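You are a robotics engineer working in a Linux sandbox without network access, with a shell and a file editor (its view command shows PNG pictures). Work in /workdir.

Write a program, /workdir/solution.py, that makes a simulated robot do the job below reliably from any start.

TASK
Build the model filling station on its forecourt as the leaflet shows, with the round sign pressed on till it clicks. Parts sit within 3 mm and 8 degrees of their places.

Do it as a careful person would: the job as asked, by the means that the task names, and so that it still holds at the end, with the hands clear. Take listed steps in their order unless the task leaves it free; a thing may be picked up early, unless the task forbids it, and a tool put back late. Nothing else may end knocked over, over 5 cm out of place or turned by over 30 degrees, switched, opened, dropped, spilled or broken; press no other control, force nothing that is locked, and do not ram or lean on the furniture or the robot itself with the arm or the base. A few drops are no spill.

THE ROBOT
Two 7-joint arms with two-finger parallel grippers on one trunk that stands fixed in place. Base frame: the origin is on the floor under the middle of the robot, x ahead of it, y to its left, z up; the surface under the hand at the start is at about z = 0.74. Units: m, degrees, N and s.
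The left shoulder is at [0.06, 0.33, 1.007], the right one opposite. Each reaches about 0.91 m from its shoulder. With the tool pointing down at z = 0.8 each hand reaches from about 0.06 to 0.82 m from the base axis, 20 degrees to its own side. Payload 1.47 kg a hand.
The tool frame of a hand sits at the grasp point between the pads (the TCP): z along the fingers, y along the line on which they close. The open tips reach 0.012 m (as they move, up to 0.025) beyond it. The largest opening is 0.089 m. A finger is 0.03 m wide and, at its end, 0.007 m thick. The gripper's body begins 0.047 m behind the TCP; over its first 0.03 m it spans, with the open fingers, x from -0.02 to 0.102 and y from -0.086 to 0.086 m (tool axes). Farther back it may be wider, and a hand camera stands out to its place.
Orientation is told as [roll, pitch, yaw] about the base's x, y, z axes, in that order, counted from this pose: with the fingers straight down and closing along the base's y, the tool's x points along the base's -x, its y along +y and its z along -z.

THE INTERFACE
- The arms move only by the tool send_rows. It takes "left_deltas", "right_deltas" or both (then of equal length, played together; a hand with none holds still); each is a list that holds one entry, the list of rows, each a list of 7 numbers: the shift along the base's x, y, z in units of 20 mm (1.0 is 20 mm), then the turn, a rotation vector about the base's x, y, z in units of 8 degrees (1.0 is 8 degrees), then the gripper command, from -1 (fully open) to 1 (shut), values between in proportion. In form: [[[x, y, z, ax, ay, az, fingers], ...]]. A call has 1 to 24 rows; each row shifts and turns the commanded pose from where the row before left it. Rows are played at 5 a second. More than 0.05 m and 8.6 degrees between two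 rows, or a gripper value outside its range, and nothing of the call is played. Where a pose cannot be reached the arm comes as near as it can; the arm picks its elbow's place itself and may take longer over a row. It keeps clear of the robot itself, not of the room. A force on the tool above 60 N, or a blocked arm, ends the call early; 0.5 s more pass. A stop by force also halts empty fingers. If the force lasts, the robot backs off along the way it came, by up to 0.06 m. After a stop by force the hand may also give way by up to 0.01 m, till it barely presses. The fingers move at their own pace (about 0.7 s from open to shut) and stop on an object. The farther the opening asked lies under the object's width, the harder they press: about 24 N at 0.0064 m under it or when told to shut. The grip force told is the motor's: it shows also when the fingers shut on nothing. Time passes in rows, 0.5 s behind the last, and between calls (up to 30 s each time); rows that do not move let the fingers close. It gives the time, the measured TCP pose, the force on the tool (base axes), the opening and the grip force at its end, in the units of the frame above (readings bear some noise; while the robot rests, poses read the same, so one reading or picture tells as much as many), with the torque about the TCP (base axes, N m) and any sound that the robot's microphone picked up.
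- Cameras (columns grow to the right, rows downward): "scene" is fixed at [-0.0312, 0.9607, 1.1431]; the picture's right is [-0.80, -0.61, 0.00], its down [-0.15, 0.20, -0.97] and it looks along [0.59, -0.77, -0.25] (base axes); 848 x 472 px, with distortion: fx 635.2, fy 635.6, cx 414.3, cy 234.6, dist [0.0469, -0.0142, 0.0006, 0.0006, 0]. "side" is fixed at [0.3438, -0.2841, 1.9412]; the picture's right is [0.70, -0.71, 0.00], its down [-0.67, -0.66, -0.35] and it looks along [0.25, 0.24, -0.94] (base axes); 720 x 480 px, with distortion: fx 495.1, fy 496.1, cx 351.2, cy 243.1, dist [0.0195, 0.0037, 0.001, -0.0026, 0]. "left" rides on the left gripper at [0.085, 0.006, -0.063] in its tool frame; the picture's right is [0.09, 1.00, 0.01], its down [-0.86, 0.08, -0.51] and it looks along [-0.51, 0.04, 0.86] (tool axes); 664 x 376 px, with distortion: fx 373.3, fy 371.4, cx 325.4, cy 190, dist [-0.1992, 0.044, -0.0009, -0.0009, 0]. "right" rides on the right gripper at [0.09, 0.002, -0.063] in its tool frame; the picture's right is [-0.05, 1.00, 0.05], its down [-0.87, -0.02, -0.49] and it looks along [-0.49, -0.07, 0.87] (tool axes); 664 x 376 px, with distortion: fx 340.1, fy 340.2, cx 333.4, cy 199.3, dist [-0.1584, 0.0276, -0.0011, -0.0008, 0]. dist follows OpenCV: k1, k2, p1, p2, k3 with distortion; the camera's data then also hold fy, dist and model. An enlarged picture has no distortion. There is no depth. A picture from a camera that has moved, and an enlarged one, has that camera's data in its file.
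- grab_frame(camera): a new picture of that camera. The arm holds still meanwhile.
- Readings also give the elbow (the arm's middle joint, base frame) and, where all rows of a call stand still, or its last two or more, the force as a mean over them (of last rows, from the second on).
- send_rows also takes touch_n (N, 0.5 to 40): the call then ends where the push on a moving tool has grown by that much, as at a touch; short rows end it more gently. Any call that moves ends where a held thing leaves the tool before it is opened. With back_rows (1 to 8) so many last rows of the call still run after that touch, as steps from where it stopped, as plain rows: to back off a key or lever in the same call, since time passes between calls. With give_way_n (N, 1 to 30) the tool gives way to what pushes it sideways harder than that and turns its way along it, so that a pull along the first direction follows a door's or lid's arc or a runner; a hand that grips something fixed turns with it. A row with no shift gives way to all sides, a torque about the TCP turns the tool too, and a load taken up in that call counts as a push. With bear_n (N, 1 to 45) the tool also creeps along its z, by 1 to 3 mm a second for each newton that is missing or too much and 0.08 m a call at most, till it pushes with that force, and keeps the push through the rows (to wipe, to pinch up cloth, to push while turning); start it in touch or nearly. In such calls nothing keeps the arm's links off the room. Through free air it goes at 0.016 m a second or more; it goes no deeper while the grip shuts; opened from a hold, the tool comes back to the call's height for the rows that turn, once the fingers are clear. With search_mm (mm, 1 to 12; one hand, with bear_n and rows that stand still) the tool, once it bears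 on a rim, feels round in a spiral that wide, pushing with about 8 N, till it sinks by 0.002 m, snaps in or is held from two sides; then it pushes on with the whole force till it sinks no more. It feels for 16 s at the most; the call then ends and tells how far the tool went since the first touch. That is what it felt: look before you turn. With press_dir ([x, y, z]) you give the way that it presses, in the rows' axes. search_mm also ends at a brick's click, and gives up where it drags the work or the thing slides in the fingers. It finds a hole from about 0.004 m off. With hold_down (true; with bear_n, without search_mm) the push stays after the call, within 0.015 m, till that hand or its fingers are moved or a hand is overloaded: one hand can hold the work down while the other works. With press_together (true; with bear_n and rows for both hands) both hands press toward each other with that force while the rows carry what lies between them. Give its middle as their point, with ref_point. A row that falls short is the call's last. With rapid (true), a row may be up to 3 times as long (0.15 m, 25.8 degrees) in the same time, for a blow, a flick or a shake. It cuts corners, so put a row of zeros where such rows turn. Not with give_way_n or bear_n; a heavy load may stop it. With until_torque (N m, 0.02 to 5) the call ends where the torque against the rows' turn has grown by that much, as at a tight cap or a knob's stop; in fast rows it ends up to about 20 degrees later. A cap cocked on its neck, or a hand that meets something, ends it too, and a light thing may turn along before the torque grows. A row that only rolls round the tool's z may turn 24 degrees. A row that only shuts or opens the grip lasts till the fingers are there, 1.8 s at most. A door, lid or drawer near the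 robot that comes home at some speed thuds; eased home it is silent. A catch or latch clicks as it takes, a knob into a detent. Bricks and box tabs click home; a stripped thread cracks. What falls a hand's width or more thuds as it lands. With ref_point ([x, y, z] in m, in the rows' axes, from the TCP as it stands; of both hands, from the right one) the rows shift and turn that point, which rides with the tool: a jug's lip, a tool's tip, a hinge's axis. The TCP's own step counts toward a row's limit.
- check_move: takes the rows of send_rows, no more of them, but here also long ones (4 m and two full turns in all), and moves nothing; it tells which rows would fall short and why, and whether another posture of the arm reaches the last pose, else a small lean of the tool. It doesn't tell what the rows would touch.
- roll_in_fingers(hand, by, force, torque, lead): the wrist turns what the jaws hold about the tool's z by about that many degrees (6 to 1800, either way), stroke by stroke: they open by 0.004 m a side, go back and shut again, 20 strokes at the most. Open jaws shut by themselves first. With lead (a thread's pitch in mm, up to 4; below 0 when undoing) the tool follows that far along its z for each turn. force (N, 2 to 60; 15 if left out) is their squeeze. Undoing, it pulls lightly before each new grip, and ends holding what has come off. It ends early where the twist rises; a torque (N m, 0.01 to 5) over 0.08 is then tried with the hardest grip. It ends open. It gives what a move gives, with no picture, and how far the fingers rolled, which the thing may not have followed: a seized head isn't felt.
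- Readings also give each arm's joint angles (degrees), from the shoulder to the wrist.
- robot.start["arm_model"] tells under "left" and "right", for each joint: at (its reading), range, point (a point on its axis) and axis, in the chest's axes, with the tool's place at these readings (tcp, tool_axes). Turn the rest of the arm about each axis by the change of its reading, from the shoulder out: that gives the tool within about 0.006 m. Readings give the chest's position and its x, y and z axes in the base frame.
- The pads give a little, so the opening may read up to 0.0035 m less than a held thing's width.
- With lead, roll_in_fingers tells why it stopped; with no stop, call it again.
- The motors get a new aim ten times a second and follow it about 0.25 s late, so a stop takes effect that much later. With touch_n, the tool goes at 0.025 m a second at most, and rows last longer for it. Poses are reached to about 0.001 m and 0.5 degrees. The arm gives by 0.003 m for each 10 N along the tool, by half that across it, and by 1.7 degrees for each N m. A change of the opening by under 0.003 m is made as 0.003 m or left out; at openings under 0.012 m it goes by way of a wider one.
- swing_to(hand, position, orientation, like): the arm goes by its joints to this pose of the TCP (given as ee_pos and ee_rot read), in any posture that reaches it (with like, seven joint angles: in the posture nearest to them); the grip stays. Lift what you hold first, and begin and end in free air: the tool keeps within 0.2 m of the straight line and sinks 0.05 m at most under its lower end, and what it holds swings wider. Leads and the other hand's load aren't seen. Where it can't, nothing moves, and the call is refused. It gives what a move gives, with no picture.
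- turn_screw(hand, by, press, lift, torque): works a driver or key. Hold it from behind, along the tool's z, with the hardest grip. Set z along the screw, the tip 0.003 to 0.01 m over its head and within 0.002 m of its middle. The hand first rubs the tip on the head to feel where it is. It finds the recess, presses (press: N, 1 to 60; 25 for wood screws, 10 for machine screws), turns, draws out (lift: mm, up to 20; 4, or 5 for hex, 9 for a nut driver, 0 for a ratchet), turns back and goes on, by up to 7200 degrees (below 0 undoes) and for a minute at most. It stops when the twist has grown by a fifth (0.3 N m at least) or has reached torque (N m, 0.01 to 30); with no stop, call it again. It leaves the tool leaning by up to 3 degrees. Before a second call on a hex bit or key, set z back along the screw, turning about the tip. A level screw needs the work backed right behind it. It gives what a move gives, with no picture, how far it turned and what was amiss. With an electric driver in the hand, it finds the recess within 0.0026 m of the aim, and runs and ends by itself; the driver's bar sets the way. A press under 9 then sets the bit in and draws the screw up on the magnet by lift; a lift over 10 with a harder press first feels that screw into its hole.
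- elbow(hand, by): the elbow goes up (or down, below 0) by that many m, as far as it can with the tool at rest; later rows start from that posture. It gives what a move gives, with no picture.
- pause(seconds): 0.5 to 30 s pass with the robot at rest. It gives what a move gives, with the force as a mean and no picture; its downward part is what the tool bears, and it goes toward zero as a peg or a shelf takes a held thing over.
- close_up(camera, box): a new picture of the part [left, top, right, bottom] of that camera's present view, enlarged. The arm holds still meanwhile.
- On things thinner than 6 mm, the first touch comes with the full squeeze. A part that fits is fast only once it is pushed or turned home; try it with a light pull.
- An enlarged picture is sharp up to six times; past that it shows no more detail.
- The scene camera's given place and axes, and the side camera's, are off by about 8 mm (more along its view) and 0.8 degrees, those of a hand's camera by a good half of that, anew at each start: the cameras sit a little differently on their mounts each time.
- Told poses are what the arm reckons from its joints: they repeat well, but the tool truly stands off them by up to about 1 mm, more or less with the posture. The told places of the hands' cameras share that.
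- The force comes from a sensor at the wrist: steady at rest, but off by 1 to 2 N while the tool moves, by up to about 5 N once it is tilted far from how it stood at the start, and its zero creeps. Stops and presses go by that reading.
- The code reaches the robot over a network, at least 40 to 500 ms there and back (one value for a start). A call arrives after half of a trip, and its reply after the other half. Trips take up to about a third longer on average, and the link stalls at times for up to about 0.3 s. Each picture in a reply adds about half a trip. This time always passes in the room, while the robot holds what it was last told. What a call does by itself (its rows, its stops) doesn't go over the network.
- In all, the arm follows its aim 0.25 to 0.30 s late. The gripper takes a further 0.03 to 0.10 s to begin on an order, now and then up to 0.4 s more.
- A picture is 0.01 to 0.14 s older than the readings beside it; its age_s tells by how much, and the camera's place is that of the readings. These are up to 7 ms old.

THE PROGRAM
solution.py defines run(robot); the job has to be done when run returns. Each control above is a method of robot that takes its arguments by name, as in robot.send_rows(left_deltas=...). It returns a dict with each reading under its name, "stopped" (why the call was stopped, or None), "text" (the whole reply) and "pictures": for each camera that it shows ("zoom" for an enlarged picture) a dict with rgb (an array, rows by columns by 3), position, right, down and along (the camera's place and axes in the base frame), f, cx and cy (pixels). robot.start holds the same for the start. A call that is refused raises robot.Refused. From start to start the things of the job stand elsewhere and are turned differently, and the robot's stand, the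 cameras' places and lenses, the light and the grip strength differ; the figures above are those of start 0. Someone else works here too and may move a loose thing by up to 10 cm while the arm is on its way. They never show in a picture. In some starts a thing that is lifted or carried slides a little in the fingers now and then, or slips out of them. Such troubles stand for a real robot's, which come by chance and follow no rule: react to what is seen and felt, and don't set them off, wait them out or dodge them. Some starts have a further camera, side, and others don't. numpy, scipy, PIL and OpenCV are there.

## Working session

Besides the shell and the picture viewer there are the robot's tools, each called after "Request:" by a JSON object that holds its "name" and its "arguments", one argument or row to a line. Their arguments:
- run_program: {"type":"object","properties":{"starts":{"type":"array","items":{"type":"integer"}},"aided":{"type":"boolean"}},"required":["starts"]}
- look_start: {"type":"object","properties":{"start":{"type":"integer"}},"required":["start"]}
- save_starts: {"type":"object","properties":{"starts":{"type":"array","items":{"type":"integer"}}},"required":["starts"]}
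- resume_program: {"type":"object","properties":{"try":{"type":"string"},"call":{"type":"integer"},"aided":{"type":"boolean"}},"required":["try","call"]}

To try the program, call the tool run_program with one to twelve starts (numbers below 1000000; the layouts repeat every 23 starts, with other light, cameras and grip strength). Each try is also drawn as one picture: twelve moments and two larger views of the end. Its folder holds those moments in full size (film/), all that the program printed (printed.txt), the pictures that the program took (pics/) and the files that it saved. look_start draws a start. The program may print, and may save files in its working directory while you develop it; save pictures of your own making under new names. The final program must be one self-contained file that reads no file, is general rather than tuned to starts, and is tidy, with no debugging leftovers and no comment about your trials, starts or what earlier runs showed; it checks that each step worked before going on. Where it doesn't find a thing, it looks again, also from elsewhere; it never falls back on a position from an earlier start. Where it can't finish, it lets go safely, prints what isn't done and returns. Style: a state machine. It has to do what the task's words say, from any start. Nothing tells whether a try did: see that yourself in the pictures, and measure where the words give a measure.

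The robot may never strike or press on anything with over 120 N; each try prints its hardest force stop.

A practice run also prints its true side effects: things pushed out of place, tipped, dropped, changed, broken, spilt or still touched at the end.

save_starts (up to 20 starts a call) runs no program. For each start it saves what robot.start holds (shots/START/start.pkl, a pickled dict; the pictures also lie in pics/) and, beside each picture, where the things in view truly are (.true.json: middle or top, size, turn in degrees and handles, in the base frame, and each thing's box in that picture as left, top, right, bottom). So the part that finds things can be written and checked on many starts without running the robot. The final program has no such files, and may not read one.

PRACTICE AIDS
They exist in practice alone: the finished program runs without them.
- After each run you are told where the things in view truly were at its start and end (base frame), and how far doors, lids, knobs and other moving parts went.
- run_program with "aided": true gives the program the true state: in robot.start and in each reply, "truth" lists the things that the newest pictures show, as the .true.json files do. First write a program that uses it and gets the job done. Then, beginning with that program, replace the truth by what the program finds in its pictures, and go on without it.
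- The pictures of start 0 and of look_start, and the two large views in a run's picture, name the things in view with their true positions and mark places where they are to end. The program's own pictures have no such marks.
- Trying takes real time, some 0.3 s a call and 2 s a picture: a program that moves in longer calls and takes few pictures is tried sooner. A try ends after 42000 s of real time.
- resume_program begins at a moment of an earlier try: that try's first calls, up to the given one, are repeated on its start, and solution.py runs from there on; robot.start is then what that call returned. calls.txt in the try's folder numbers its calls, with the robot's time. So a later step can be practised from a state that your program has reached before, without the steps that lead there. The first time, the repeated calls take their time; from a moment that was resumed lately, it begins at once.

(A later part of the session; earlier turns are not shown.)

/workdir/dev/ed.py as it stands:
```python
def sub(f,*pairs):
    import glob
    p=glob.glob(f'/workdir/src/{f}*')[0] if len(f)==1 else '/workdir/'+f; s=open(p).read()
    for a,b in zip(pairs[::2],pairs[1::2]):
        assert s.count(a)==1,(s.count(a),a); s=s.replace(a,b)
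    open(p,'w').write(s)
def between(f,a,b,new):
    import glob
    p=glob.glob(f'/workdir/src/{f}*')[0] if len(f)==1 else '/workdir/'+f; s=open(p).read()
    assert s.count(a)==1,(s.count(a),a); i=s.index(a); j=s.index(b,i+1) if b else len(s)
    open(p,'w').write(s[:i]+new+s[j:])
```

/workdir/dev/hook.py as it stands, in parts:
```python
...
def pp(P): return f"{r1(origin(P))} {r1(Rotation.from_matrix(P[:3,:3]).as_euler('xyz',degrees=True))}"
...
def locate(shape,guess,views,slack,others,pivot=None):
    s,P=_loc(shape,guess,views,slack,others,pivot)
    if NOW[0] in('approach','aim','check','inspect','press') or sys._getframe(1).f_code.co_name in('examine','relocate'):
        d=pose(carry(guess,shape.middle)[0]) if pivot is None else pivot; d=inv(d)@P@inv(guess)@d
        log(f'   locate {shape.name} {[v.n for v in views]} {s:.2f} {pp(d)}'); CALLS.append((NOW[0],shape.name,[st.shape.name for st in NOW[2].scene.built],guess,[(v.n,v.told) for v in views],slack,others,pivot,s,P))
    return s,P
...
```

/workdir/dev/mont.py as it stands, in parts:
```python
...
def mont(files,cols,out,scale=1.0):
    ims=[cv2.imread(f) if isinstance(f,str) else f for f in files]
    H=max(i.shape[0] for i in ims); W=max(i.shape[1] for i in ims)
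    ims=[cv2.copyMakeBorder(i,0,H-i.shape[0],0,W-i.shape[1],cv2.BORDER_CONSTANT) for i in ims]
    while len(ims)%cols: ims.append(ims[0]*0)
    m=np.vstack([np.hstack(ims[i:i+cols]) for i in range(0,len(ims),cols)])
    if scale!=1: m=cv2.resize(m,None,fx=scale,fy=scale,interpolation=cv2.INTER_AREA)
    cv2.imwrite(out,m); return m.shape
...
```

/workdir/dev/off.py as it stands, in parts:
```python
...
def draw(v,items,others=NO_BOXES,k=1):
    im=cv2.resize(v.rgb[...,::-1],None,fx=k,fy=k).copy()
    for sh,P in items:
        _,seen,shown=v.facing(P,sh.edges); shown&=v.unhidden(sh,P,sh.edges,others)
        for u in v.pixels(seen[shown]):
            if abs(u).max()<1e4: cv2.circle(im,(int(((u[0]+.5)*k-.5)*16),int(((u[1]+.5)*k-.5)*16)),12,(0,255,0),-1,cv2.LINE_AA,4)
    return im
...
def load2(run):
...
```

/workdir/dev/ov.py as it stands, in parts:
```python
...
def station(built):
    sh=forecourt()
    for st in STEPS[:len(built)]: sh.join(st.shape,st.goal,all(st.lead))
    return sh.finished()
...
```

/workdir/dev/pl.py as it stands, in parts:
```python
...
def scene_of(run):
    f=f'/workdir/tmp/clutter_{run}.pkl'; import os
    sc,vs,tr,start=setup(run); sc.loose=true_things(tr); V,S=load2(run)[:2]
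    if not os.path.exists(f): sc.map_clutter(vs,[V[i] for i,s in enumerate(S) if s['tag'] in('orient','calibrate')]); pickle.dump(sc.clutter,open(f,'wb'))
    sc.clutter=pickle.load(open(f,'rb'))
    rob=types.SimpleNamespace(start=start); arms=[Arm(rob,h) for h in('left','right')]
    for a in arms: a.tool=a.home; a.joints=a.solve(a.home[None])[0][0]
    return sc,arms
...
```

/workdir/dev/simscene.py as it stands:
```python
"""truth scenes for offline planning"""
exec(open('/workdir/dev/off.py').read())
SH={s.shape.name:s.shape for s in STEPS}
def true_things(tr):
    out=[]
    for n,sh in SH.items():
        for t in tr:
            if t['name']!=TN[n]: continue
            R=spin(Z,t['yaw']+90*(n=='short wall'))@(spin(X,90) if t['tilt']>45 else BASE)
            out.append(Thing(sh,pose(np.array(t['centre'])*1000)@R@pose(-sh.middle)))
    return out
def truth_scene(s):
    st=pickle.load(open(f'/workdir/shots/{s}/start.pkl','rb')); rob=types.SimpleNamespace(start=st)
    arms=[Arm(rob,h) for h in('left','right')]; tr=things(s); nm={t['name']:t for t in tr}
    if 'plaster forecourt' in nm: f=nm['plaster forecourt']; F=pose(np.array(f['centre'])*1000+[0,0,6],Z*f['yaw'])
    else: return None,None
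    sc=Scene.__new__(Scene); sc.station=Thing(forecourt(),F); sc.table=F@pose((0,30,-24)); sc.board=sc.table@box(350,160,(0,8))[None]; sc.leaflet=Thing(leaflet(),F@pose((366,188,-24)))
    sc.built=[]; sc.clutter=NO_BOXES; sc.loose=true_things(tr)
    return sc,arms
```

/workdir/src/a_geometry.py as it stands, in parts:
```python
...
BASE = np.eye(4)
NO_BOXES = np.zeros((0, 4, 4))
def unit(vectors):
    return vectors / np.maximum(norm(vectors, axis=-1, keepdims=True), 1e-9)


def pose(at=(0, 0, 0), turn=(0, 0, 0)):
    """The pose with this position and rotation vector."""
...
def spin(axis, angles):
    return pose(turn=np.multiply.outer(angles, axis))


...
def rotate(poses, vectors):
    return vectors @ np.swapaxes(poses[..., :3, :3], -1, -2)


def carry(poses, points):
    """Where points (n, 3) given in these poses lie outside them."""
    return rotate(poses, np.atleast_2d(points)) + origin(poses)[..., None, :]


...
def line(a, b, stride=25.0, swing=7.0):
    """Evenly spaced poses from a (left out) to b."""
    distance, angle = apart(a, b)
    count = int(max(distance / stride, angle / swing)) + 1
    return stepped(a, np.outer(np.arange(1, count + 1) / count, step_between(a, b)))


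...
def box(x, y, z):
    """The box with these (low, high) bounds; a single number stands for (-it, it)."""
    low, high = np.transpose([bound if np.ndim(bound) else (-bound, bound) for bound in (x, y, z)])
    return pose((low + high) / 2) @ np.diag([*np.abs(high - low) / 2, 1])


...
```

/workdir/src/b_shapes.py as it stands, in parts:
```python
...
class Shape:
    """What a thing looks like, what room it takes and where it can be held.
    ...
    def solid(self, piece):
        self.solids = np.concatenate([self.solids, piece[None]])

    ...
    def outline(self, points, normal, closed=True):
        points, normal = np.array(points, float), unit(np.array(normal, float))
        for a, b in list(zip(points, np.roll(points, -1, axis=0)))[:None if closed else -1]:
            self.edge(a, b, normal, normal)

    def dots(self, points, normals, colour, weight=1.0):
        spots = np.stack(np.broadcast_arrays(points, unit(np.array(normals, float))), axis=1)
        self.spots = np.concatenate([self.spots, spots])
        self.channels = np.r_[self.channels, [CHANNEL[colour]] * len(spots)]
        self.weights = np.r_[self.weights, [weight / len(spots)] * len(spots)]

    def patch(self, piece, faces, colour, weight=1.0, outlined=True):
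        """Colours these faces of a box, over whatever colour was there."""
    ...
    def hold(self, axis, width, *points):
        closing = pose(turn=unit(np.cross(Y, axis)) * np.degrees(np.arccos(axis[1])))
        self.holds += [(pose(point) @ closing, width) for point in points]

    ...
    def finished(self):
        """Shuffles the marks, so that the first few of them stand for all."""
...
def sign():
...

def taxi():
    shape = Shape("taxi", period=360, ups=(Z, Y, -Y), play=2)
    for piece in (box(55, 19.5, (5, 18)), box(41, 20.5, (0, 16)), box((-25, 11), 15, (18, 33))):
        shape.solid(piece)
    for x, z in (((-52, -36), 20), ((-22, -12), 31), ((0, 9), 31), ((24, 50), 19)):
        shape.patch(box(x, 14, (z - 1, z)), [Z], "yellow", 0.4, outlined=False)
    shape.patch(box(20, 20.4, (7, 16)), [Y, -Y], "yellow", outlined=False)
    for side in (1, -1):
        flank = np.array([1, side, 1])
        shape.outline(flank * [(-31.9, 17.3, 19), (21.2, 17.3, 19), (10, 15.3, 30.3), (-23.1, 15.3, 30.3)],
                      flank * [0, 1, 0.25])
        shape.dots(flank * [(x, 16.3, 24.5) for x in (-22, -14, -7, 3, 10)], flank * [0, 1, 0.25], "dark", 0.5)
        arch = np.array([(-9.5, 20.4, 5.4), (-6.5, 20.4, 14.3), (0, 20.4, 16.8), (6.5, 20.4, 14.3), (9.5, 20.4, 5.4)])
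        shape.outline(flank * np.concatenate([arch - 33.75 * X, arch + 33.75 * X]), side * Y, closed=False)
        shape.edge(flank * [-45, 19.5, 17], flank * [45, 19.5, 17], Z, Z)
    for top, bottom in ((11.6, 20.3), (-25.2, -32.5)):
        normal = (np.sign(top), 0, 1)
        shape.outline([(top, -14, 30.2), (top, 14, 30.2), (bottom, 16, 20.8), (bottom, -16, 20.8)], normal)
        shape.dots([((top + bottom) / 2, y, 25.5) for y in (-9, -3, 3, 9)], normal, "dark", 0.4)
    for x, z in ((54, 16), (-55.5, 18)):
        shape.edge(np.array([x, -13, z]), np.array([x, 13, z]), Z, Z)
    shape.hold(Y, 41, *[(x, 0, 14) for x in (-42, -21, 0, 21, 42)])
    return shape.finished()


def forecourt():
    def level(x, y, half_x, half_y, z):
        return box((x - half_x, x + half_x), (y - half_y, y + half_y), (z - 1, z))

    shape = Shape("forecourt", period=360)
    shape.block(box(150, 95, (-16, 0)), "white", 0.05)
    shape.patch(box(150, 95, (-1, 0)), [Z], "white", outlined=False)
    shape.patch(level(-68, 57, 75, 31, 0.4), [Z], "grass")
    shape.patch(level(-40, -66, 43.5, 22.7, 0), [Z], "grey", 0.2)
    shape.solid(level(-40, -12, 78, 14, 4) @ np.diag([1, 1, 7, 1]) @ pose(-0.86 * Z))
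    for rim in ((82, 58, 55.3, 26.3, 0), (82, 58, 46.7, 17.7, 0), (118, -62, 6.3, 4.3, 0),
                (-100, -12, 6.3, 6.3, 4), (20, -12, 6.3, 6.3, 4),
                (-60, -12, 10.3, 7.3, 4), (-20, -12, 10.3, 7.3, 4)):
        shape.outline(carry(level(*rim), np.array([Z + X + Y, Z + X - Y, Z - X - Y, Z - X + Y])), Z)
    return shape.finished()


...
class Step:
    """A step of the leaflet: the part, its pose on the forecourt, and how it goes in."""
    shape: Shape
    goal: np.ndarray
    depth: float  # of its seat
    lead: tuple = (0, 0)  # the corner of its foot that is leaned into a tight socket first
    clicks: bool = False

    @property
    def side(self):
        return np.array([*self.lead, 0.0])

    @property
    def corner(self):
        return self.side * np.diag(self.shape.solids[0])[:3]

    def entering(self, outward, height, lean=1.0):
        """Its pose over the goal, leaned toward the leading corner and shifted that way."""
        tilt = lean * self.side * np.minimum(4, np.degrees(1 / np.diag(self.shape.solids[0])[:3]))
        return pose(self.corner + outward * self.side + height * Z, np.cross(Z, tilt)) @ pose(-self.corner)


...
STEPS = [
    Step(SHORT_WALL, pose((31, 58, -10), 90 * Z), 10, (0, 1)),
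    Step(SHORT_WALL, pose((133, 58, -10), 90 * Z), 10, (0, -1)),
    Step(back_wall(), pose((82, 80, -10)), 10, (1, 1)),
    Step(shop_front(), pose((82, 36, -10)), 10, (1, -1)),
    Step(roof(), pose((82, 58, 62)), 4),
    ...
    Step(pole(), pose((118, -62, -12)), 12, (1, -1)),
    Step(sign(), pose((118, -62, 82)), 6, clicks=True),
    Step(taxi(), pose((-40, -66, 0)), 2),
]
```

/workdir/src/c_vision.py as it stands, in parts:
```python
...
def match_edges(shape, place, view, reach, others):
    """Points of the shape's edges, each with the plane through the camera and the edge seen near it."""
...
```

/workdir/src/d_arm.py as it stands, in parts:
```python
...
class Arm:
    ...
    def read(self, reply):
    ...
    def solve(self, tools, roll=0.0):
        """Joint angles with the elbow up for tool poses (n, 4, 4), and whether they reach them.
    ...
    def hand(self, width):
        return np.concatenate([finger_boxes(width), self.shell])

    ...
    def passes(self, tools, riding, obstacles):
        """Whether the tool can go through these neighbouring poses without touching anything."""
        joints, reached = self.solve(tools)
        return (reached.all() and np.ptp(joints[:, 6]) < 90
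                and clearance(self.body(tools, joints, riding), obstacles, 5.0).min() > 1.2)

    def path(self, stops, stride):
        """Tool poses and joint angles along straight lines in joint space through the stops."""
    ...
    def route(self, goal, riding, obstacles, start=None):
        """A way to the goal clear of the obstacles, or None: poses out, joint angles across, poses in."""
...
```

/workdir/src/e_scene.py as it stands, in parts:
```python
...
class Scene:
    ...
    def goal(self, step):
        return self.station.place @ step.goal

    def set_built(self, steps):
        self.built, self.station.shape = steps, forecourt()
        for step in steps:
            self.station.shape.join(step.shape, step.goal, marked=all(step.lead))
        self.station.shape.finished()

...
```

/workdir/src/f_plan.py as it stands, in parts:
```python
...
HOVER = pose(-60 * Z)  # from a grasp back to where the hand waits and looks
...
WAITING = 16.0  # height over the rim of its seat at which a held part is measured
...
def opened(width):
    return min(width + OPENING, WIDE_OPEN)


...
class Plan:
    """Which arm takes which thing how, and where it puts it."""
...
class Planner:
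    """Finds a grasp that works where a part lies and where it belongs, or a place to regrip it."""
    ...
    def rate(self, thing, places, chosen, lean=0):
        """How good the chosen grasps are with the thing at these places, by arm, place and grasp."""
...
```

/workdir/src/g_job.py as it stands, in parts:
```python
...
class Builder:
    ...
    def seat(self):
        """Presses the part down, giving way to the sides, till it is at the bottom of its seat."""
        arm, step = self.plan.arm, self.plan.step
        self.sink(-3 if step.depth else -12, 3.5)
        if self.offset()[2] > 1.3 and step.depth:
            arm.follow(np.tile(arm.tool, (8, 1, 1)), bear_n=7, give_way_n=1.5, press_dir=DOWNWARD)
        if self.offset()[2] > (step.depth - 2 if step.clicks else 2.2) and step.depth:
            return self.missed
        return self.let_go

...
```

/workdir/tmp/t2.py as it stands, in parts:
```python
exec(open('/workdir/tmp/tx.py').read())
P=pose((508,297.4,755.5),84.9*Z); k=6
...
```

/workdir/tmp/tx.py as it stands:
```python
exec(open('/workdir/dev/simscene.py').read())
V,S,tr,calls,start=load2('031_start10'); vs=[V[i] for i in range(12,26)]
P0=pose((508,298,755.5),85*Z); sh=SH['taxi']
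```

View /workdir/tmp/m.png

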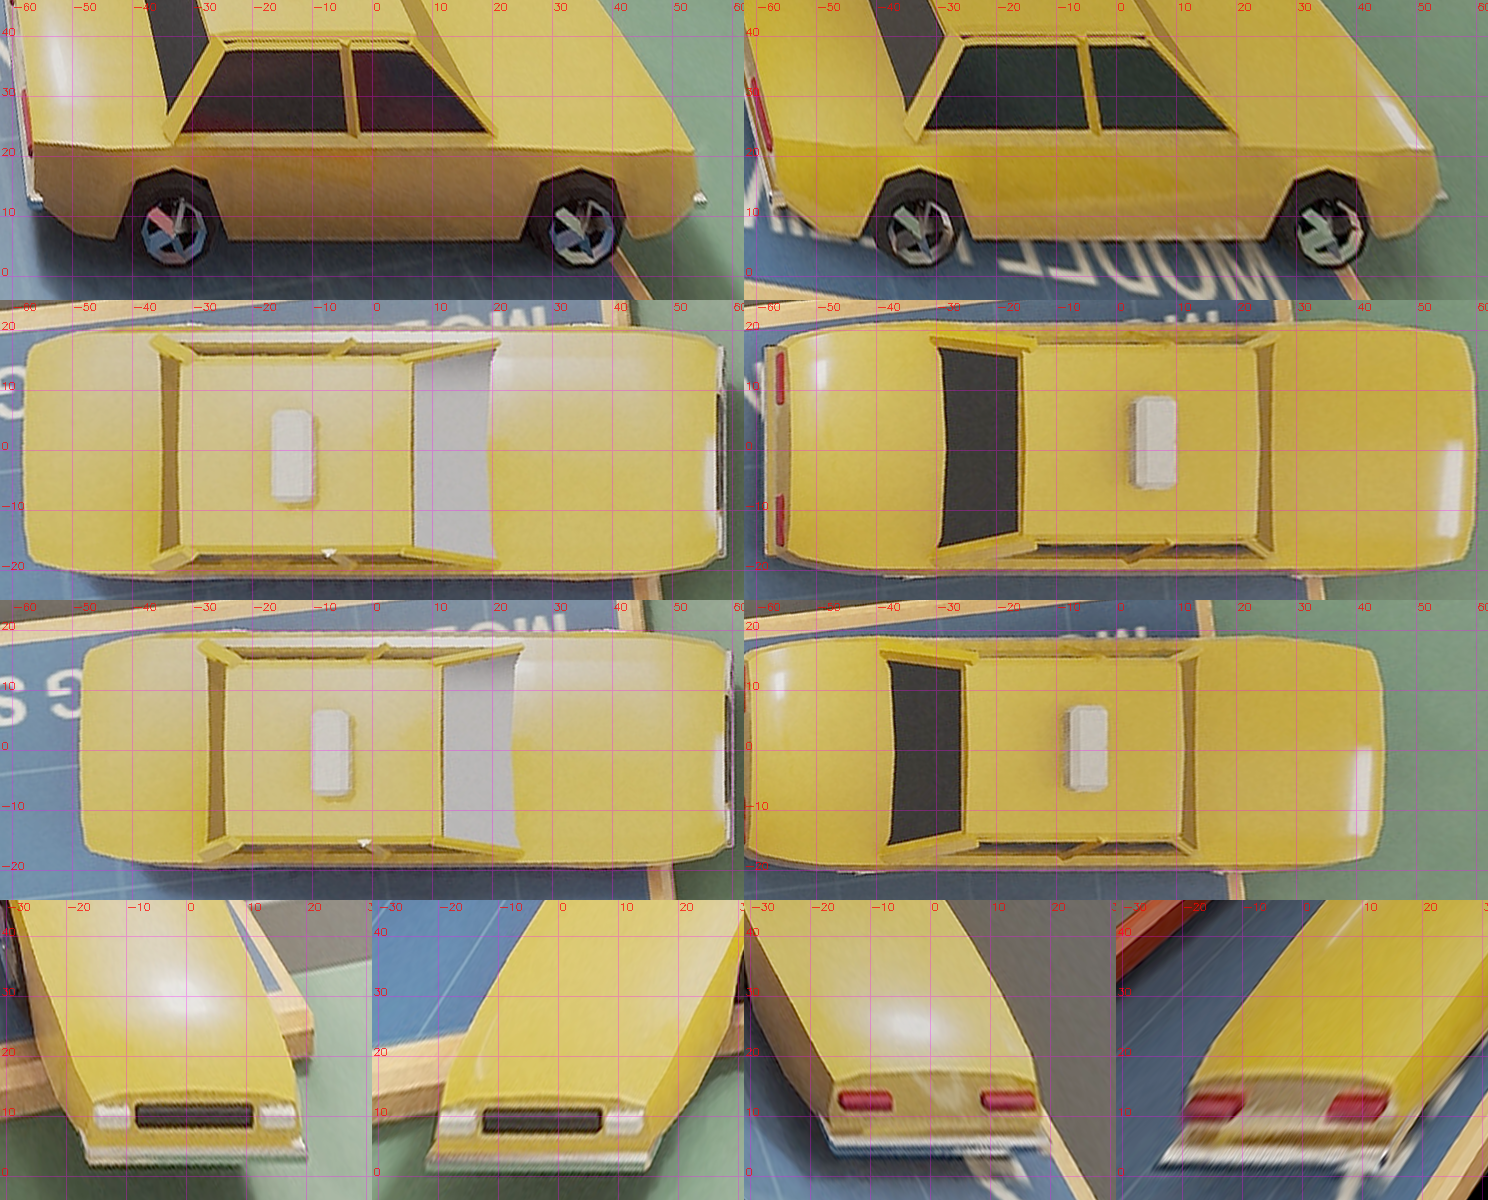

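```bash
cd /workdir && cat > tmp/t3.py <<'E'
exec(open('/workdir/tmp/tx.py').read())
P=pose((508,298.2,755.4),84.9*Z)
T=dict(sh=[(54,0,15),(53.5,16.3,13.5),(45,17.8,16),(33,18.5,17.3),(-34,18.5,19),(-46,18,18),(-55,16.3,16),(-55.3,0,17.5)],
 w1=[(-32,17.3,20),(-4,17.3,20),(-4,15.3,30),(-23.5,15.3,30)],w2=[(-2,17.3,20),(19,17.3,20),(8.5,15.3,30),(-2,15.3,30)],
 f=[(10.8,0,30.5),(10.8,14,30.2),(20.3,16,20),(19.5,0,20.8)],r=[(-26,0,30.5),(-26,14,30.2),(-33.5,16,20.3),(-33,0,21)],
 a=[(-9.5,20.2,5.6),(-6.5,20.2,14.3),(0,20,16.8),(6.5,20.2,14.3),(9.5,20.2,5.6)],wh=[(34,20.6,7.8),(5.7,0,0)],s=[(-10.2,7,32.7),(-4,0,0)],g=[(54.5,9.4,8.5),(0,0,12.3)])
keys=list(T); x0=np.concatenate([np.ravel(T[k]) for k in keys]).astype(float)
def unpack(x):
    o={};i=0
    for k in keys: n=3*len(T[k]); o[k]=x[i:i+n].reshape(-1,3); i+=n
    return o
def segs(x):
    t=unpack(x); L=[]
    def ol(p,n,closed=False,n2=None):
        p=np.array(p); 
        for a,b in list(zip(p,np.roll(p,-1,0)))[:None if closed else -1]: L.append((a,b,unit(np.array(n,float))))
    for sd in(1,-1):
        f=np.array([1,sd,1]); z=lambda p:np.array([[q[0],q[1]*(0<i<len(p)-1),q[2]] for i,q in enumerate(p)])
        ol(f*z(t['sh']),Z); ol(f*t['w1'],f*[0,1,.2],1); ol(f*t['w2'],f*[0,1,.2],1); ol(f*z(t['f']),[1,0,.9]); ol(f*z(t['r']),[-1,0,.7])
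        w=t['wh'][0]; ol(f*np.r_[t['a']-w[0]*X,t['a']+w[0]*X],sd*Y)
        for e in(1,-1): ol(f*(w*[e,1,1]+t['wh'][1,0]*rotate(spin(Y,np.arange(0,360,36)),X)),sd*Y,1)
        s=t['s']; ol(f*[(s[0,0],0,s[0,2]),s[0],(s[1,0],*s[0,1:]),(s[1,0],0,s[0,2])],Z)
        g=t['g']; ol(f*[(g[0,0],0,g[0,2]),g[0],(*g[0,:2],g[1,2]),(g[0,0],0,g[1,2])],X)
    return L
cnt=[int(np.clip(norm(b-a)/1.5,1,30)) for a,b,n in segs(x0)]
def edges(x): return np.concatenate([[[p,n,n,unit(b-a)] for p in np.linspace(a,b,c+2)[1:-1]] for (a,b,n),c in zip(segs(x),cnt)])
E0=edges(x0)[:,0]; J=np.stack([edges(x0+d)[:,0]-E0 for d in np.eye(len(x0))],-1)
m=Shape('t'); m.solid(box(52,17.5,(6,14))); m.solid(box((-46,33),18,(6,17.5))); m.solid(box((-26,11),15,(17,31)));m.solid(box((-30,15),16,(17,25)))
u=np.zeros(len(x0)+6*len(vs)); nx=len(x0); slack=np.r_[[.8]*nx,[.5,.5,.3,.1,.1,.3]*len(vs)]
for reach in(1.5,1.2,1,.7,.6,.5):
    m.edges=edges(x0+u[:nx]); M=[]
    for i,v in enumerate(vs):
        p,pl=match_edges(m,P@pose(*u[nx+6*i:nx+6*i+6].reshape(2,3)),v,reach,NO_BOXES); M.append((norm(p[:,None]-m.edges[:,0],axis=2).argmin(1),pl))
    def er(u):
        E=E0+J@u[:nx]; Q=P@pose(u[nx:].reshape(-1,6)[:,:3],u[nx:].reshape(-1,6)[:,3:])
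        return np.concatenate([(carry(inv(v.camera)@q,E[k])*pl).sum(1) for v,q,(k,pl) in zip(vs,Q,M)])
    for _ in range(2):
        e=er(u); sl=np.array([er(u+d)-e for d in 1e-3*np.eye(len(u))])/1e-3; w=sl*4/(1+(e/(.35*reach))**2)
        u=u-np.linalg.solve(w@sl.T+np.diag(1/slack**2),w@e+u/slack**2)
    print(reach,len(e),np.median(abs(e)))
for k,a in unpack(x0+u[:nx]).items(): print(k,[tuple(r) for r in np.round(a,1).tolist()])
print(u[nx:].reshape(-1,6).mean(0),u[nx:].reshape(-1,6).std(0))
m.edges=edges(x0+u[:nx])
print(mont([draw(vs[i],[(m,P@pose(*u[nx+6*i:nx+6*i+6].reshape(2,3)))]) for i in(1,7,10,13)],2,'/workdir/tmp/m.png',1))
E
python3 tmp/t3.py
```

```text
1.5 5106 0.20412754535300426
1.2 5084 0.124236528485139
1 5031 0.10149726865929054
0.7 4889 0.08808894218753593
0.6 4826 0.08015131525658781
0.5 4818 0.07601586930231541
sh [(54.5, 0.0, 13.5), (54.1, 15.8, 12.2), (45.4, 18.9, 17.6), (33.0, 19.1, 18.7), (-34.0, 18.9, 18.6), (-46.1, 19.1, 18.9), (-56.1, 16.4, 15.6), (-56.4, 0.0, 17.4)]
w1 [(-32.3, 17.7, 20.0), (-3.6, 17.6, 19.9), (-3.7, 14.9, 30.8), (-23.2, 15.0, 30.9)]
w2 [(-1.5, 17.5, 19.7), (20.0, 17.9, 20.5), (9.3, 15.3, 31.4), (-1.5, 14.9, 30.6)]
f [(10.6, 0.0, 31.1), (10.7, 14.3, 31.3), (20.6, 17.0, 21.2), (19.7, 0.0, 21.4)]
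r [(-26.1, 0.0, 31.4), (-25.9, 13.6, 31.1), (-33.4, 16.2, 21.0), (-32.8, 0.0, 21.4)]
a [(-9.7, 19.5, 4.1), (-6.3, 20.1, 14.6), (0.0, 20.5, 17.6), (5.9, 20.3, 14.9), (9.4, 19.6, 4.2)]
wh [(34.0, 20.9, 7.4), (5.4, 0.0, 0.0)]
s [(-10.1, 6.6, 33.5), (-4.1, 0.0, 0.0)]
g [(55.4, 9.3, 8.5), (0.0, 0.0, 12.7)]
[-0.06377585 -0.17313721  0.10039302  0.00711542  0.00409464  0.00385059] [0.39774493 0.28076464 0.13379377 0.0172584  0.02129733 0.08376493]
(754, 1328, 3)
```

View /workdir/tmp/m.png

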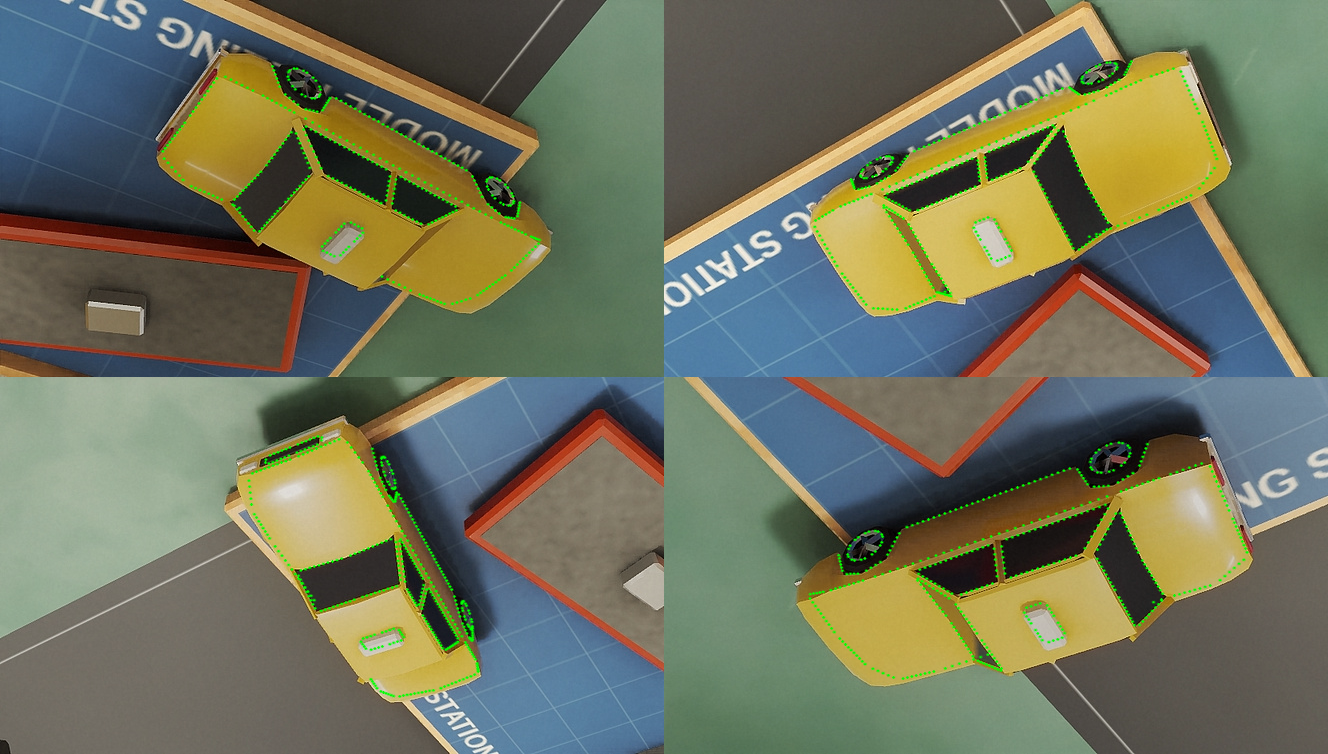

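```bash
cd /workdir && python3 - <<'E'
import sys; sys.path.insert(0,'dev')
from ed import *
sub('tmp/t3.py',"sh=[(54,0,15),(53.5,16.3,13.5),(45,17.8,16),(33,18.5,17.3),(-34,18.5,19),(-46,18,18),(-55,16.3,16),(-55.3,0,17.5)]",
"sh=[(56.3,0,17.3),(56.3,16.8,15.8),(46,18.6,18),(33,19.1,18.9),(-34,19,19.5),(-46,18.8,19.2),(-56.4,16.8,17.4),(-56.4,0,18.8)]",
"s=[(-10.2,7,32.7)","s=[(-10.2,7,35.5)","g=[(54.5,9.4,8.5),(0,0,12.3)]","g=[(56.6,9.4,10.5),(0,0,14.3)]","(-9.5,20.2,5.6)","(-9.5,20.6,6)","(9.5,20.2,5.6)","(9.5,20.6,6)","in(1.5,1.2,","in(2,1.5,1.2,")
E
python3 tmp/t3.py
```

```text
2 5916 0.15411747006974252
1.5 5930 0.07438316812347523
1.2 5913 0.06646886440947242
1 5906 0.06179550485943963
0.7 5851 0.05747518132551832
0.6 5823 0.054142353887087324
0.5 5786 0.05167059381017536
sh [(56.8, 0.0, 16.9), (56.9, 17.4, 16.0), (47.3, 19.5, 18.8), (32.9, 19.8, 19.6), (-33.9, 19.8, 19.9), (-46.7, 19.6, 19.5), (-56.8, 17.5, 17.9), (-56.8, 0.0, 18.9)]
w1 [(-32.1, 18.1, 20.3), (-3.6, 18.0, 20.1), (-3.7, 15.4, 31.1), (-23.0, 15.5, 31.2)]
w2 [(-1.5, 17.9, 20.0), (20.0, 18.4, 20.8), (9.2, 15.7, 31.7), (-1.5, 15.3, 30.8)]
f [(10.8, 0.0, 31.5), (10.6, 14.2, 30.9), (20.5, 17.0, 20.9), (19.7, 0.0, 21.7)]
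r [(-26.2, 0.0, 31.7), (-25.7, 13.5, 30.6), (-33.4, 16.2, 20.9), (-32.8, 0.0, 21.6)]
a [(-9.7, 20.0, 4.6), (-6.2, 20.4, 14.6), (0.0, 21.0, 17.9), (5.9, 20.6, 15.0), (9.4, 20.0, 4.6)]
wh [(34.0, 21.2, 7.6), (5.4, 0.0, 0.0)]
s [(-10.2, 7.0, 35.7), (-4.1, 0.0, 0.0)]
g [(57.1, 9.5, 11.9), (0.0, 0.0, 12.2)]
[-0.07223529 -0.15969934  0.13392876  0.00180935  0.00392322  0.04983299] [0.33517279 0.35490242 0.16084978 0.01720403 0.02016508 0.0186004 ]
(754, 1328, 3)
```

View /workdir/tmp/m.png

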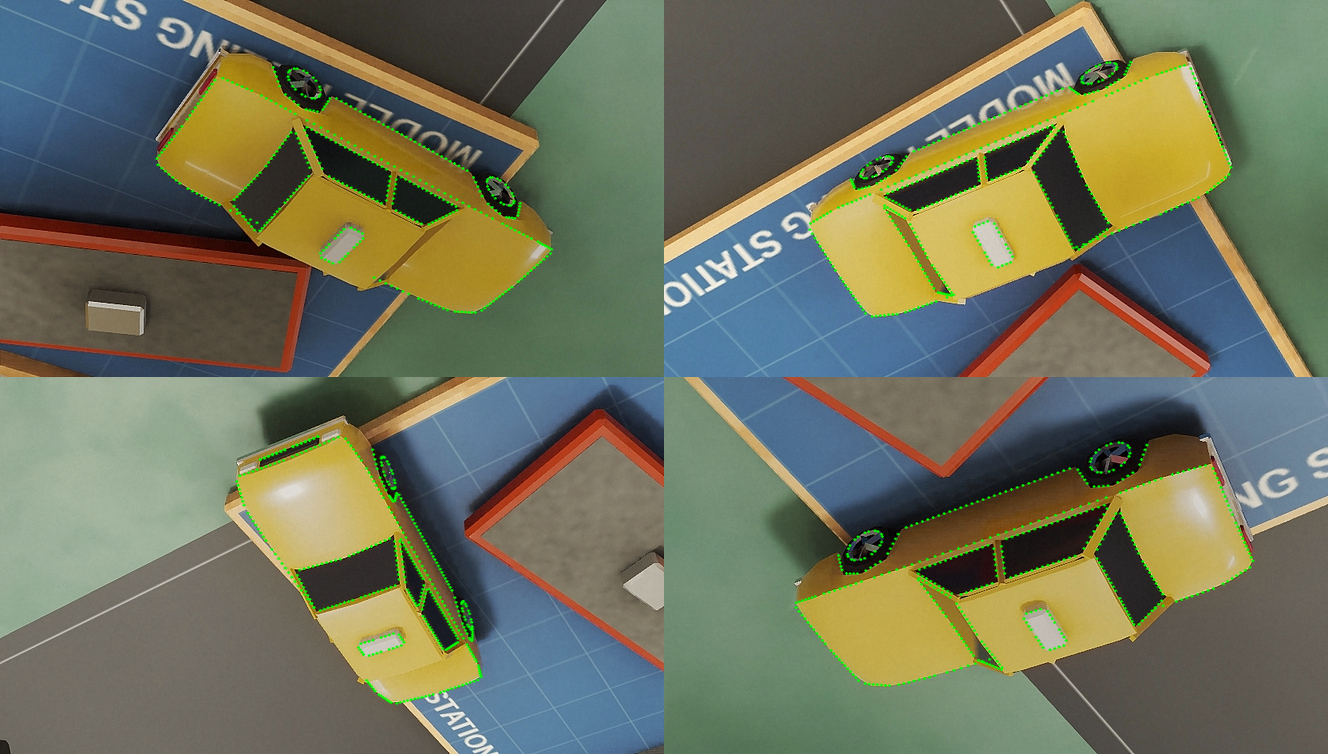

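```bash
cd /workdir && python3 - <<'E'
import sys; sys.path.insert(0,'dev')
from ed import *
between('b','def taxi():','def forecourt():','''def taxi():
    shape = Shape("taxi", period=360, ups=(Z, Y, -Y), play=2)
    for piece in (box(58, 18.5, (5, 16.5)), box(47, 20.3, (5, 20)), box(41, 20.8, (0, 15)),
                  box((-30, 16), 16.8, (20, 25.5)), box((-26, 11), 15.5, (25.5, 32)), box((-10, -4), 7, (32, 35.7))):
        shape.solid(piece)
    for x, z in (((-52, -36), 20.5), ((-24, -13), 32), ((-1, 9), 32), ((23, 36), 21), ((38, 53), 19.5)):
        shape.patch(box(x, 14, (z - 1, z)), [Z], "yellow", 0.3, outlined=False)
    shape.patch(box((-10.2, -4.1), 7, (34.7, 35.7)), [Z], "white", 0.3)
    shape.patch(box(20, 20.8, (7, 16)), [Y, -Y], "yellow", 0.7, outlined=False)
    for side in (1, -1):
        flank = np.array([1, side, 1])
        shape.outline(flank * [(56.8, 0, 16.9), (56.8, 17.4, 16), (47.3, 19.5, 18.8), (33, 19.8, 19.6), (-34, 19.8, 19.9),
                               (-46.7, 19.6, 19.5), (-56.8, 17.5, 17.9), (-56.8, 0, 18.9)], Z, closed=False)
        for foot, head, pillar in ((-32.1, -23, -3.6), (20.2, 9.6, -1.5)):
            shape.outline(flank * [(foot, 18.1, 20.3), (pillar, 18, 20.1), (pillar, 15.4, 31), (head, 15.5, 31.3)],
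                          flank * [0, 1, 0.2])
        shape.dots(flank * [(x, 16.8, 25.5) for x in (-23, -15, -8, 3, 10)], flank * [0, 1, 0.2], "dark", 0.5)
        arch = np.array([(-9.6, 20, 4.6), (-6, 20.5, 14.8), (0, 21, 17.9), (6, 20.5, 14.8), (9.6, 20, 4.6)])
        shape.outline(flank * np.concatenate([arch - 34 * X, arch + 34 * X]), side * Y, closed=False)
        for head, foot in ((10.7, 20.1), (-26, -33.1)):
            normal = (np.sign(head), 0, 0.8)
            shape.outline(flank * [(head, 0, 31.6), (head, 14, 30.8), (foot, 16.6, 21.2), (foot, 0, 21.3)], normal, False)
            shape.dots(flank * [((head + foot) / 2, y, 26.3) for y in (3, 9)], normal, "dark", 0.2)
        shape.dots(flank * [(57.1, 4, 13.5)], X, "dark", 0.1)
        shape.dots(flank * [(-57.3, 12, 15)], -X, "red", 0.1)
    shape.hold(Y, 42.2, *[(x, 0, 14) for x in (-40, -20, 0, 20, 40)])
    return shape.finished()


''')
sub('b',"    clicks: bool = False\n","    proud: float = 2.2  # how far over its place it may come to rest and still be let go\n    clicks: bool = False\n",
"6, clicks=True","6, proud=4, clicks=True","pose((-40, -66, 0)), 2)","pose((-40, -66, -2)), 2, proud=4)")
sub('g',"(step.depth - 2 if step.clicks else 2.2)","step.proud")
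E
cat > tmp/t4.py <<'E'
exec(open('/workdir/dev/simscene.py').read())
V,S,tr,calls,start=load2('030_start0'); sh=SH['taxi']
def e(P,n):
    t=[t for t in S[n]['truth'] if t['name']=='model taxi'][0]; T=pose(np.array(t['centre'])*1000,Z*t['yaw']); return pp(inv(T)@P@pose(16.5*Z))+f" tilt {t['tilt']}"
for c in calls:
    if c[1]!='taxi': continue
    vs=[]
    for n,t in c[4]: V[n].told=t; vs.append(V[n])
    s,P=locate(sh,c[3],vs,c[5],c[6],c[7]); f=max(locate(sh,P@pose((x,0,0),180*Z),vs,c[5],c[6],c[7])[0] for x in(0,-6,-12))
    print(c[0],[v.n for v in vs],f"old {c[8]:.2f} {e(c[9],n)} | new {s:.2f} flip {f:.2f} {e(P,n)}")
E
python3 tmp/t4.py; cat dev/pl.py
```

```text
approach [11] old 0.38 [0.2 1.2 0.1] [3.  1.4 0.7] tilt 0 | new 0.76 flip 0.47 [0.7 0.2 0.4] [2.9 1.4 0.6] tilt 0
aim [12, 13] old 0.54 [-1.2 -0.4  3.3] [-0.  -1.9 -0.1] tilt 3 | new 0.75 flip 0.43 [-0.7 -0.   1.2] [-2.9 -1.9  0.1] tilt 3
aim [12, 13] old 0.54 [-1.1 -0.4  3.5] [ 0.3 -2.1 -0.1] tilt 3 | new 0.75 flip 0.48 [-0.7 -0.   1.2] [-2.9 -1.9  0.1] tilt 3
approach [17] old 0.10 [2.5 0.2 1.2] [0.1 0.2 2. ] tilt 0 | new 0.17 flip 0.10 [-0.  -0.   1.1] [0.1 0.1 0.4] tilt 0
approach [21] old 0.29 [-0.2  0.4  0.7] [ 1.2 -0.2  0.8] tilt 0 | new 0.41 flip 0.25 [ 0.3 -0.2  0.4] [ 1.2 -0.2  0.2] tilt 0
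aim [22, 23] old 0.59 [-0.4 -0.1  0.7] [-0.8  0.3  0.4] tilt 1 | new 0.81 flip 0.52 [ 0.3  0.6 -0.2] [-0.4  0.2  0.3] tilt 1
aim [22, 23] old 0.69 [-1.2  0.8  1.6] [0.3 3.3 1.4] tilt 1 | new 0.81 flip 0.54 [ 0.3  0.6 -0.2] [-0.3  0.2  0.3] tilt 1
aim [24, 25] old 0.61 [-1.  -0.4  1.6] [-0.4 -0.6 -0. ] tilt 3 | new 0.78 flip 0.54 [0.4 0.2 0.8] [-0.4 -2.2  0.7] tilt 3
aim [24, 25] old 0.61 [-1.  -0.4  1.6] [-0.2 -0.7 -0.1] tilt 3 | new 0.83 flip 0.56 [0.5 0.3 0.2] [-0.5 -3.2  0.4] tilt 3
check [26, 27] old 0.54 [ 0.1 -1.4  1. ] [-0.6 -0.   0.4] tilt 0 | new 0.86 flip 0.54 [ 0.5 -0.7  0.5] [0.2 0.1 0.6] tilt 0
check [26, 27] old 0.44 [ 1.5 -1.1  1.4] [-3.9 -3.8 -0.2] tilt 0 | new 0.85 flip 0.72 [ 0.6 -0.5  0.3] [ 0.5 -0.   0.9] tilt 0
inspect [28, 29, 30, 31] old 0.31 [-0.7 -1.4  1.8] [-0.3 -0.2  0.5] tilt 0 | new 0.48 flip 0.35 [-0.3 -0.6  0.6] [-0.   0.1  0.4] tilt 0
inspect [28, 29, 30, 31] old 0.32 [-0.8 -1.3  1.7] [-1.4 -0.4  0.7] tilt 0 | new 0.48 flip 0.35 [-0.2 -0.7  0.4] [-0.3 -0.1  0.5] tilt 0
"""pl.py runs: plan the whole job offline"""
import sys; runs=sys.argv[1:]; __name__='x'
exec(open('/workdir/dev/ev.py').read())
def scene_of(run):
    f=f'/workdir/tmp/clutter_{run}.pkl'; import os
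    sc,vs,tr,start=setup(run); sc.loose=true_things(tr); V,S=load2(run)[:2]
    if not os.path.exists(f): sc.map_clutter(vs,[V[i] for i,s in enumerate(S) if s['tag'] in('orient','calibrate')]); pickle.dump(sc.clutter,open(f,'wb'))
    sc.clutter=pickle.load(open(f,'rb'))
    rob=types.SimpleNamespace(start=start); arms=[Arm(rob,h) for h in('left','right')]
    for a in arms: a.tool=a.home; a.joints=a.solve(a.home[None])[0][0]
    return sc,arms
for run in runs:
    sc,arms=scene_of(run); P=Planner(arms,sc); out=[]; t0=time.time()
    for step in STEPS:
        for k in range(3):
            try: p=P.plan(step)
            except Trouble: out.append(step.shape.name[:6]+':FAIL'); th=[t for t in sc.loose if t.shape is step.shape][0]; break
            tl=lambda Q:round(angle_between((Q@p.grasp)[:3,2],-Z)); th=p.thing
            out.append(f"{step.shape.name[:4]}:{p.arm.side[0]}{p.width:.0f}/{tl(th.place)}/{tl(sc.goal(p.step))}"+(f"L{p.lean}" if p.lean else "")+('' if p.step is step else 'STAGE'))
            if p.step is step: break
            th.place=sc.goal(p.step)
        sc.loose.remove(th); sc.set_built(sc.built+[step])
    print(run[4:],len(sc.clutter),f'{time.time()-t0:.0f}s',' '.join(out),flush=True)
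```

```bash
cd /workdir && (python3 dev/pl.py 023_start1 023_start10 023_start18 023_start19 023_start2  > tmp/e1.txt 2>&1 &  python3 dev/pl.py 023_start21 023_start3  024_start0 024_start5 024_start13 > tmp/e2.txt 2>&1; wait); cat tmp/e1.txt tmp/e2.txt
```

```text
start1 199 99s shor:l8/20/20 shor:l8/40/40 long:l8/50/50 shop:l8/30/30 roof:l57/20/20 red :r14/10/10 gree:r14/10/10 colu:r12/20/20 colu:r12/30/30 cano:r54/10/10 pole:r12/20/20 sign:r44/5/86 taxi:l42/0/0STAGE taxi:l42/10/10STAGE taxi:l42/10/10STAGE
start10 186 65s shor:l8/10/10 shor:l8/30/30 long:l8/50/50 shop:l8/20/20 roof:l57/30/30 red :r14/0/0 gree:r14/0/0 colu:r12/10/10 colu:r12/10/10 cano:r54/0/0 pole:r8/20/20 sign:r10/0/0 taxi:l42/60/60
start18 119 85s shor:r8/0/0 shor:r8/30/30 long:r8/10/10 shop:l8/10/10 roof:r57/10/10 red :l14/10/10STAGE red :r14/10/10 gree:l20/10/10 colu:r12/20/20 colu:l12/30/30 cano:l54/10/10 pole:l12/10/10 sign:l44/20/70 taxi:r42/30/30L12STAGE taxi:r42/60/60L-5
start19 128 93s shor:r8/10/10 shor:r8/20/20 long:r8/20/20 shop:r8/40/40 roof:r57/10/10 red :r20/30/30 gree:l20/20/20 colu:r12/20/20 colu:l12/20/20 cano:l54/40/40STAGE cano:r54/20/20 pole:l12/30/30 sign:l44/22/69L5 taxi:r42/50/50STAGE taxi:r42/0/0STAGE taxi:r42/0/0STAGE
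start2 172 60s shor:l35/20/20 shor:l8/30/30 long:l8/10/10STAGE long:r8/20/20 shop:l8/10/10L19STAGE shop:r8/0/0 roof:l57/40/40 red :r14/20/20 gree:r14/0/0 colu:r12/20/20 colu:r12/0/0 cano:l54/10/10 pole:r8/0/0 sign:r44/3/92 taxi:l42/60/60
start21 142 59s shor:l8/0/0 shor:l35/10/10 long:l8/40/40L5 shop:l8/0/0 roof:l57/0/0 red :l14/20/20 gree:r14/20/20 colu:l12/50/50 colu:r12/20/20 cano:l54/0/0 pole:r12/20/20 sign:r44/5/94 taxi:l42/60/60
start3 170 59s shor:l35/0/0 shor:l8/20/20 long:l8/50/50 shop:l8/10/10L5 roof:l57/20/20 red :r14/30/30 gree:r14/20/20 colu:r12/30/30 colu:r12/20/20 cano:r54/20/20 pole:r12/20/20 sign:r44/5/86 taxi:l42/60/60
start0 183 82s shor:r8/10/10 shor:l8/30/30 long:l8/50/50 shop:l8/10/10 roof:l57/20/20 red :r14/10/10 gree:r14/0/0 colu:r12/10/10 colu:r12/10/10 cano:r54/0/0 pole:r12/10/10 sign:l44/30/60 taxi:r42/0/0STAGE taxi:l42/60/60
start5 165 85s shor:r8/10/10 shor:l8/50/50 long:l8/50/50 shop:l8/30/30 roof:l57/30/30 red :r14/20/20 gree:r14/10/10 colu:r12/20/20 colu:r12/20/20 cano:r54/0/0 pole:r12/20/20 sign:r44/17/74 taxi:r42/0/0STAGE taxi:l42/60/60
start13 162 56s shor:l8/0/0 shor:l35/0/0 long:l8/10/10 shop:l8/0/0 roof:l57/20/20 red :l14/10/10 gree:r14/10/10 colu:r12/30/30 colu:r12/10/10 cano:l54/0/0 pole:r12/10/10 sign:r44/3/92 taxi:l42/60/60
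```

```bash
cd /workdir && cat > tmp/pt.py <<'E'
import sys; A=sys.argv[1:]; sys.argv=sys.argv[:1]
exec(open('/workdir/dev/pl.py').read())
for run in A:
    sc,arms=scene_of(run); P=Planner(arms,sc); step=STEPS[-1]; th=[t for t in sc.loose if t.shape is step.shape][0]; sc.loose=[th]; sc.set_built(STEPS[:-1])
    G=P.grasps[step.shape]; ev=np.arange(len(G.merits)); put=P.rate(th,sc.goal(step)[None],ev)[:,0]+G.merits
    print(run,pp(sc.station.place))
    for a,g in np.argwhere(put>-np.inf):
        plan=Plan(arms[a],th,step,G.tools[g],G.widths[g],0); arm=arms[a]; goal=sc.goal(step); grasp=plan.grasp
        obstacles, shut = np.concatenate([P.obstacles(plan.thing), sc.floor]), arm.hand(plan.width)
        tools = goal @ np.array([step.entering(10, step.depth + WAITING), step.entering(0, step.depth), BASE]) @ grasp
        loaded = np.concatenate([shut, inv(grasp) @ step.shape.solids])
        print(a,pp(grasp),f"{put[a,g]:.1f} d{G.depths[g]}",np.round(arm.solve(tools[:1])[0][0]),arm.passes(tools, shut, obstacles),arm.passes(line(tools[-1] @ HOVER, tools[-1], 12), arm.hand(opened(plan.width)), obstacles),arm.route(tools[0], loaded, obstacles, start=arm.home) is not None)
E
python3 tmp/pt.py 023_start1 023_start19 024_start0
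```

```text
023_start1 [660.5  30.9 772. ] [  0.    0.  -81.6]
0 [-58.5   0.   32.4] [180. -70.   0.] 0.7 d7.0 [   1.   34.    0.  115.   88.   68. -147.] True True True
0 [-55.6   0.   31.4] [180. -70.   0.] 0.7 d11.0 [   2.   34.    0.  115.   88.   68. -147.] True True True
0 [-52.8   0.   30.4] [180. -70.   0.] 0.8 d13.0 [   2.   35.    0.  115.   88.   68. -147.] True True True
0 [-50.    0.   29.3] [180. -70.   0.] 0.9 d17.0 [   2.   35.    0.  115.   89.   67. -147.] True True True
0 [-55.    0.   35.4] [180. -60.   0.] 1.0 d7.0 [   5.   30.    0.  116.   82.   58. -140.] True True True
0 [-52.4   0.   33.9] [180. -60.   0.] 1.1 d11.0 [   5.   30.    0.  116.   82.   58. -140.] True True True
0 [-49.8   0.   32.4] [180. -60.   0.] 1.1 d13.0 [   6.   30.    0.  116.   83.   58. -140.] False True True
023_start19 [711.7 -22.3 757.6] [ 0.   0.  83.6]
1 [-58.5   0.   32.4] [180. -70.   0.] 0.7 d7.0 [  -1.   69.    0.   56.   76.   74. -122.] True True False
1 [-55.6   0.   31.4] [180. -70.   0.] 0.8 d11.0 [  -0.   70.    0.   55.   77.   74. -122.] True True False
1 [-52.8   0.   30.4] [180. -70.   0.] 0.9 d13.0 [  -0.   70.    0.   55.   77.   74. -122.] True True False
1 [-50.    0.   29.3] [180. -70.   0.] 1.0 d17.0 [   0.   70.    0.   55.   77.   74. -122.] True True False
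1 [-55.    0.   35.4] [180. -60.   0.] 0.9 d7.0 [   2.   65.    0.   58.   68.   68. -116.] True True False
1 [-52.4   0.   33.9] [180. -60.   0.] 1.0 d11.0 [   2.   65.    0.   58.   68.   68. -116.] True True False
1 [-49.8   0.   32.4] [180. -60.   0.] 1.0 d13.0 [   2.   66.    0.   57.   68.   68. -116.] False True True
024_start0 [626.1  -4.8 763.5] [  0.    0.  -85.8]
0 [-58.5   0.   32.4] [180. -70.   0.] 0.6 d7.0 [   5.   34.    0.  117.   88.   68. -149.] True True True
0 [-55.6   0.   31.4] [180. -70.   0.] 0.6 d11.0 [   5.   34.    0.  117.   88.   68. -149.] True True True
0 [-52.8   0.   30.4] [180. -70.   0.] 0.7 d13.0 [   5.   34.    0.  117.   88.   68. -149.] True True True
0 [-50.    0.   29.3] [180. -70.   0.] 0.9 d17.0 [   6.   35.    0.  117.   89.   68. -149.] True True True
0 [-55.    0.   35.4] [180. -60.   0.] 0.9 d7.0 [   9.   29.    0.  118.   83.   58. -142.] True True True
0 [-52.4   0.   33.9] [180. -60.   0.] 1.1 d11.0 [   9.   29.    0.  118.   83.   58. -142.] True True True
0 [-49.8   0.   32.4] [180. -60.   0.] 1.0 d13.0 [   9.   30.    0.  118.   83.   58. -142.] False True True
```

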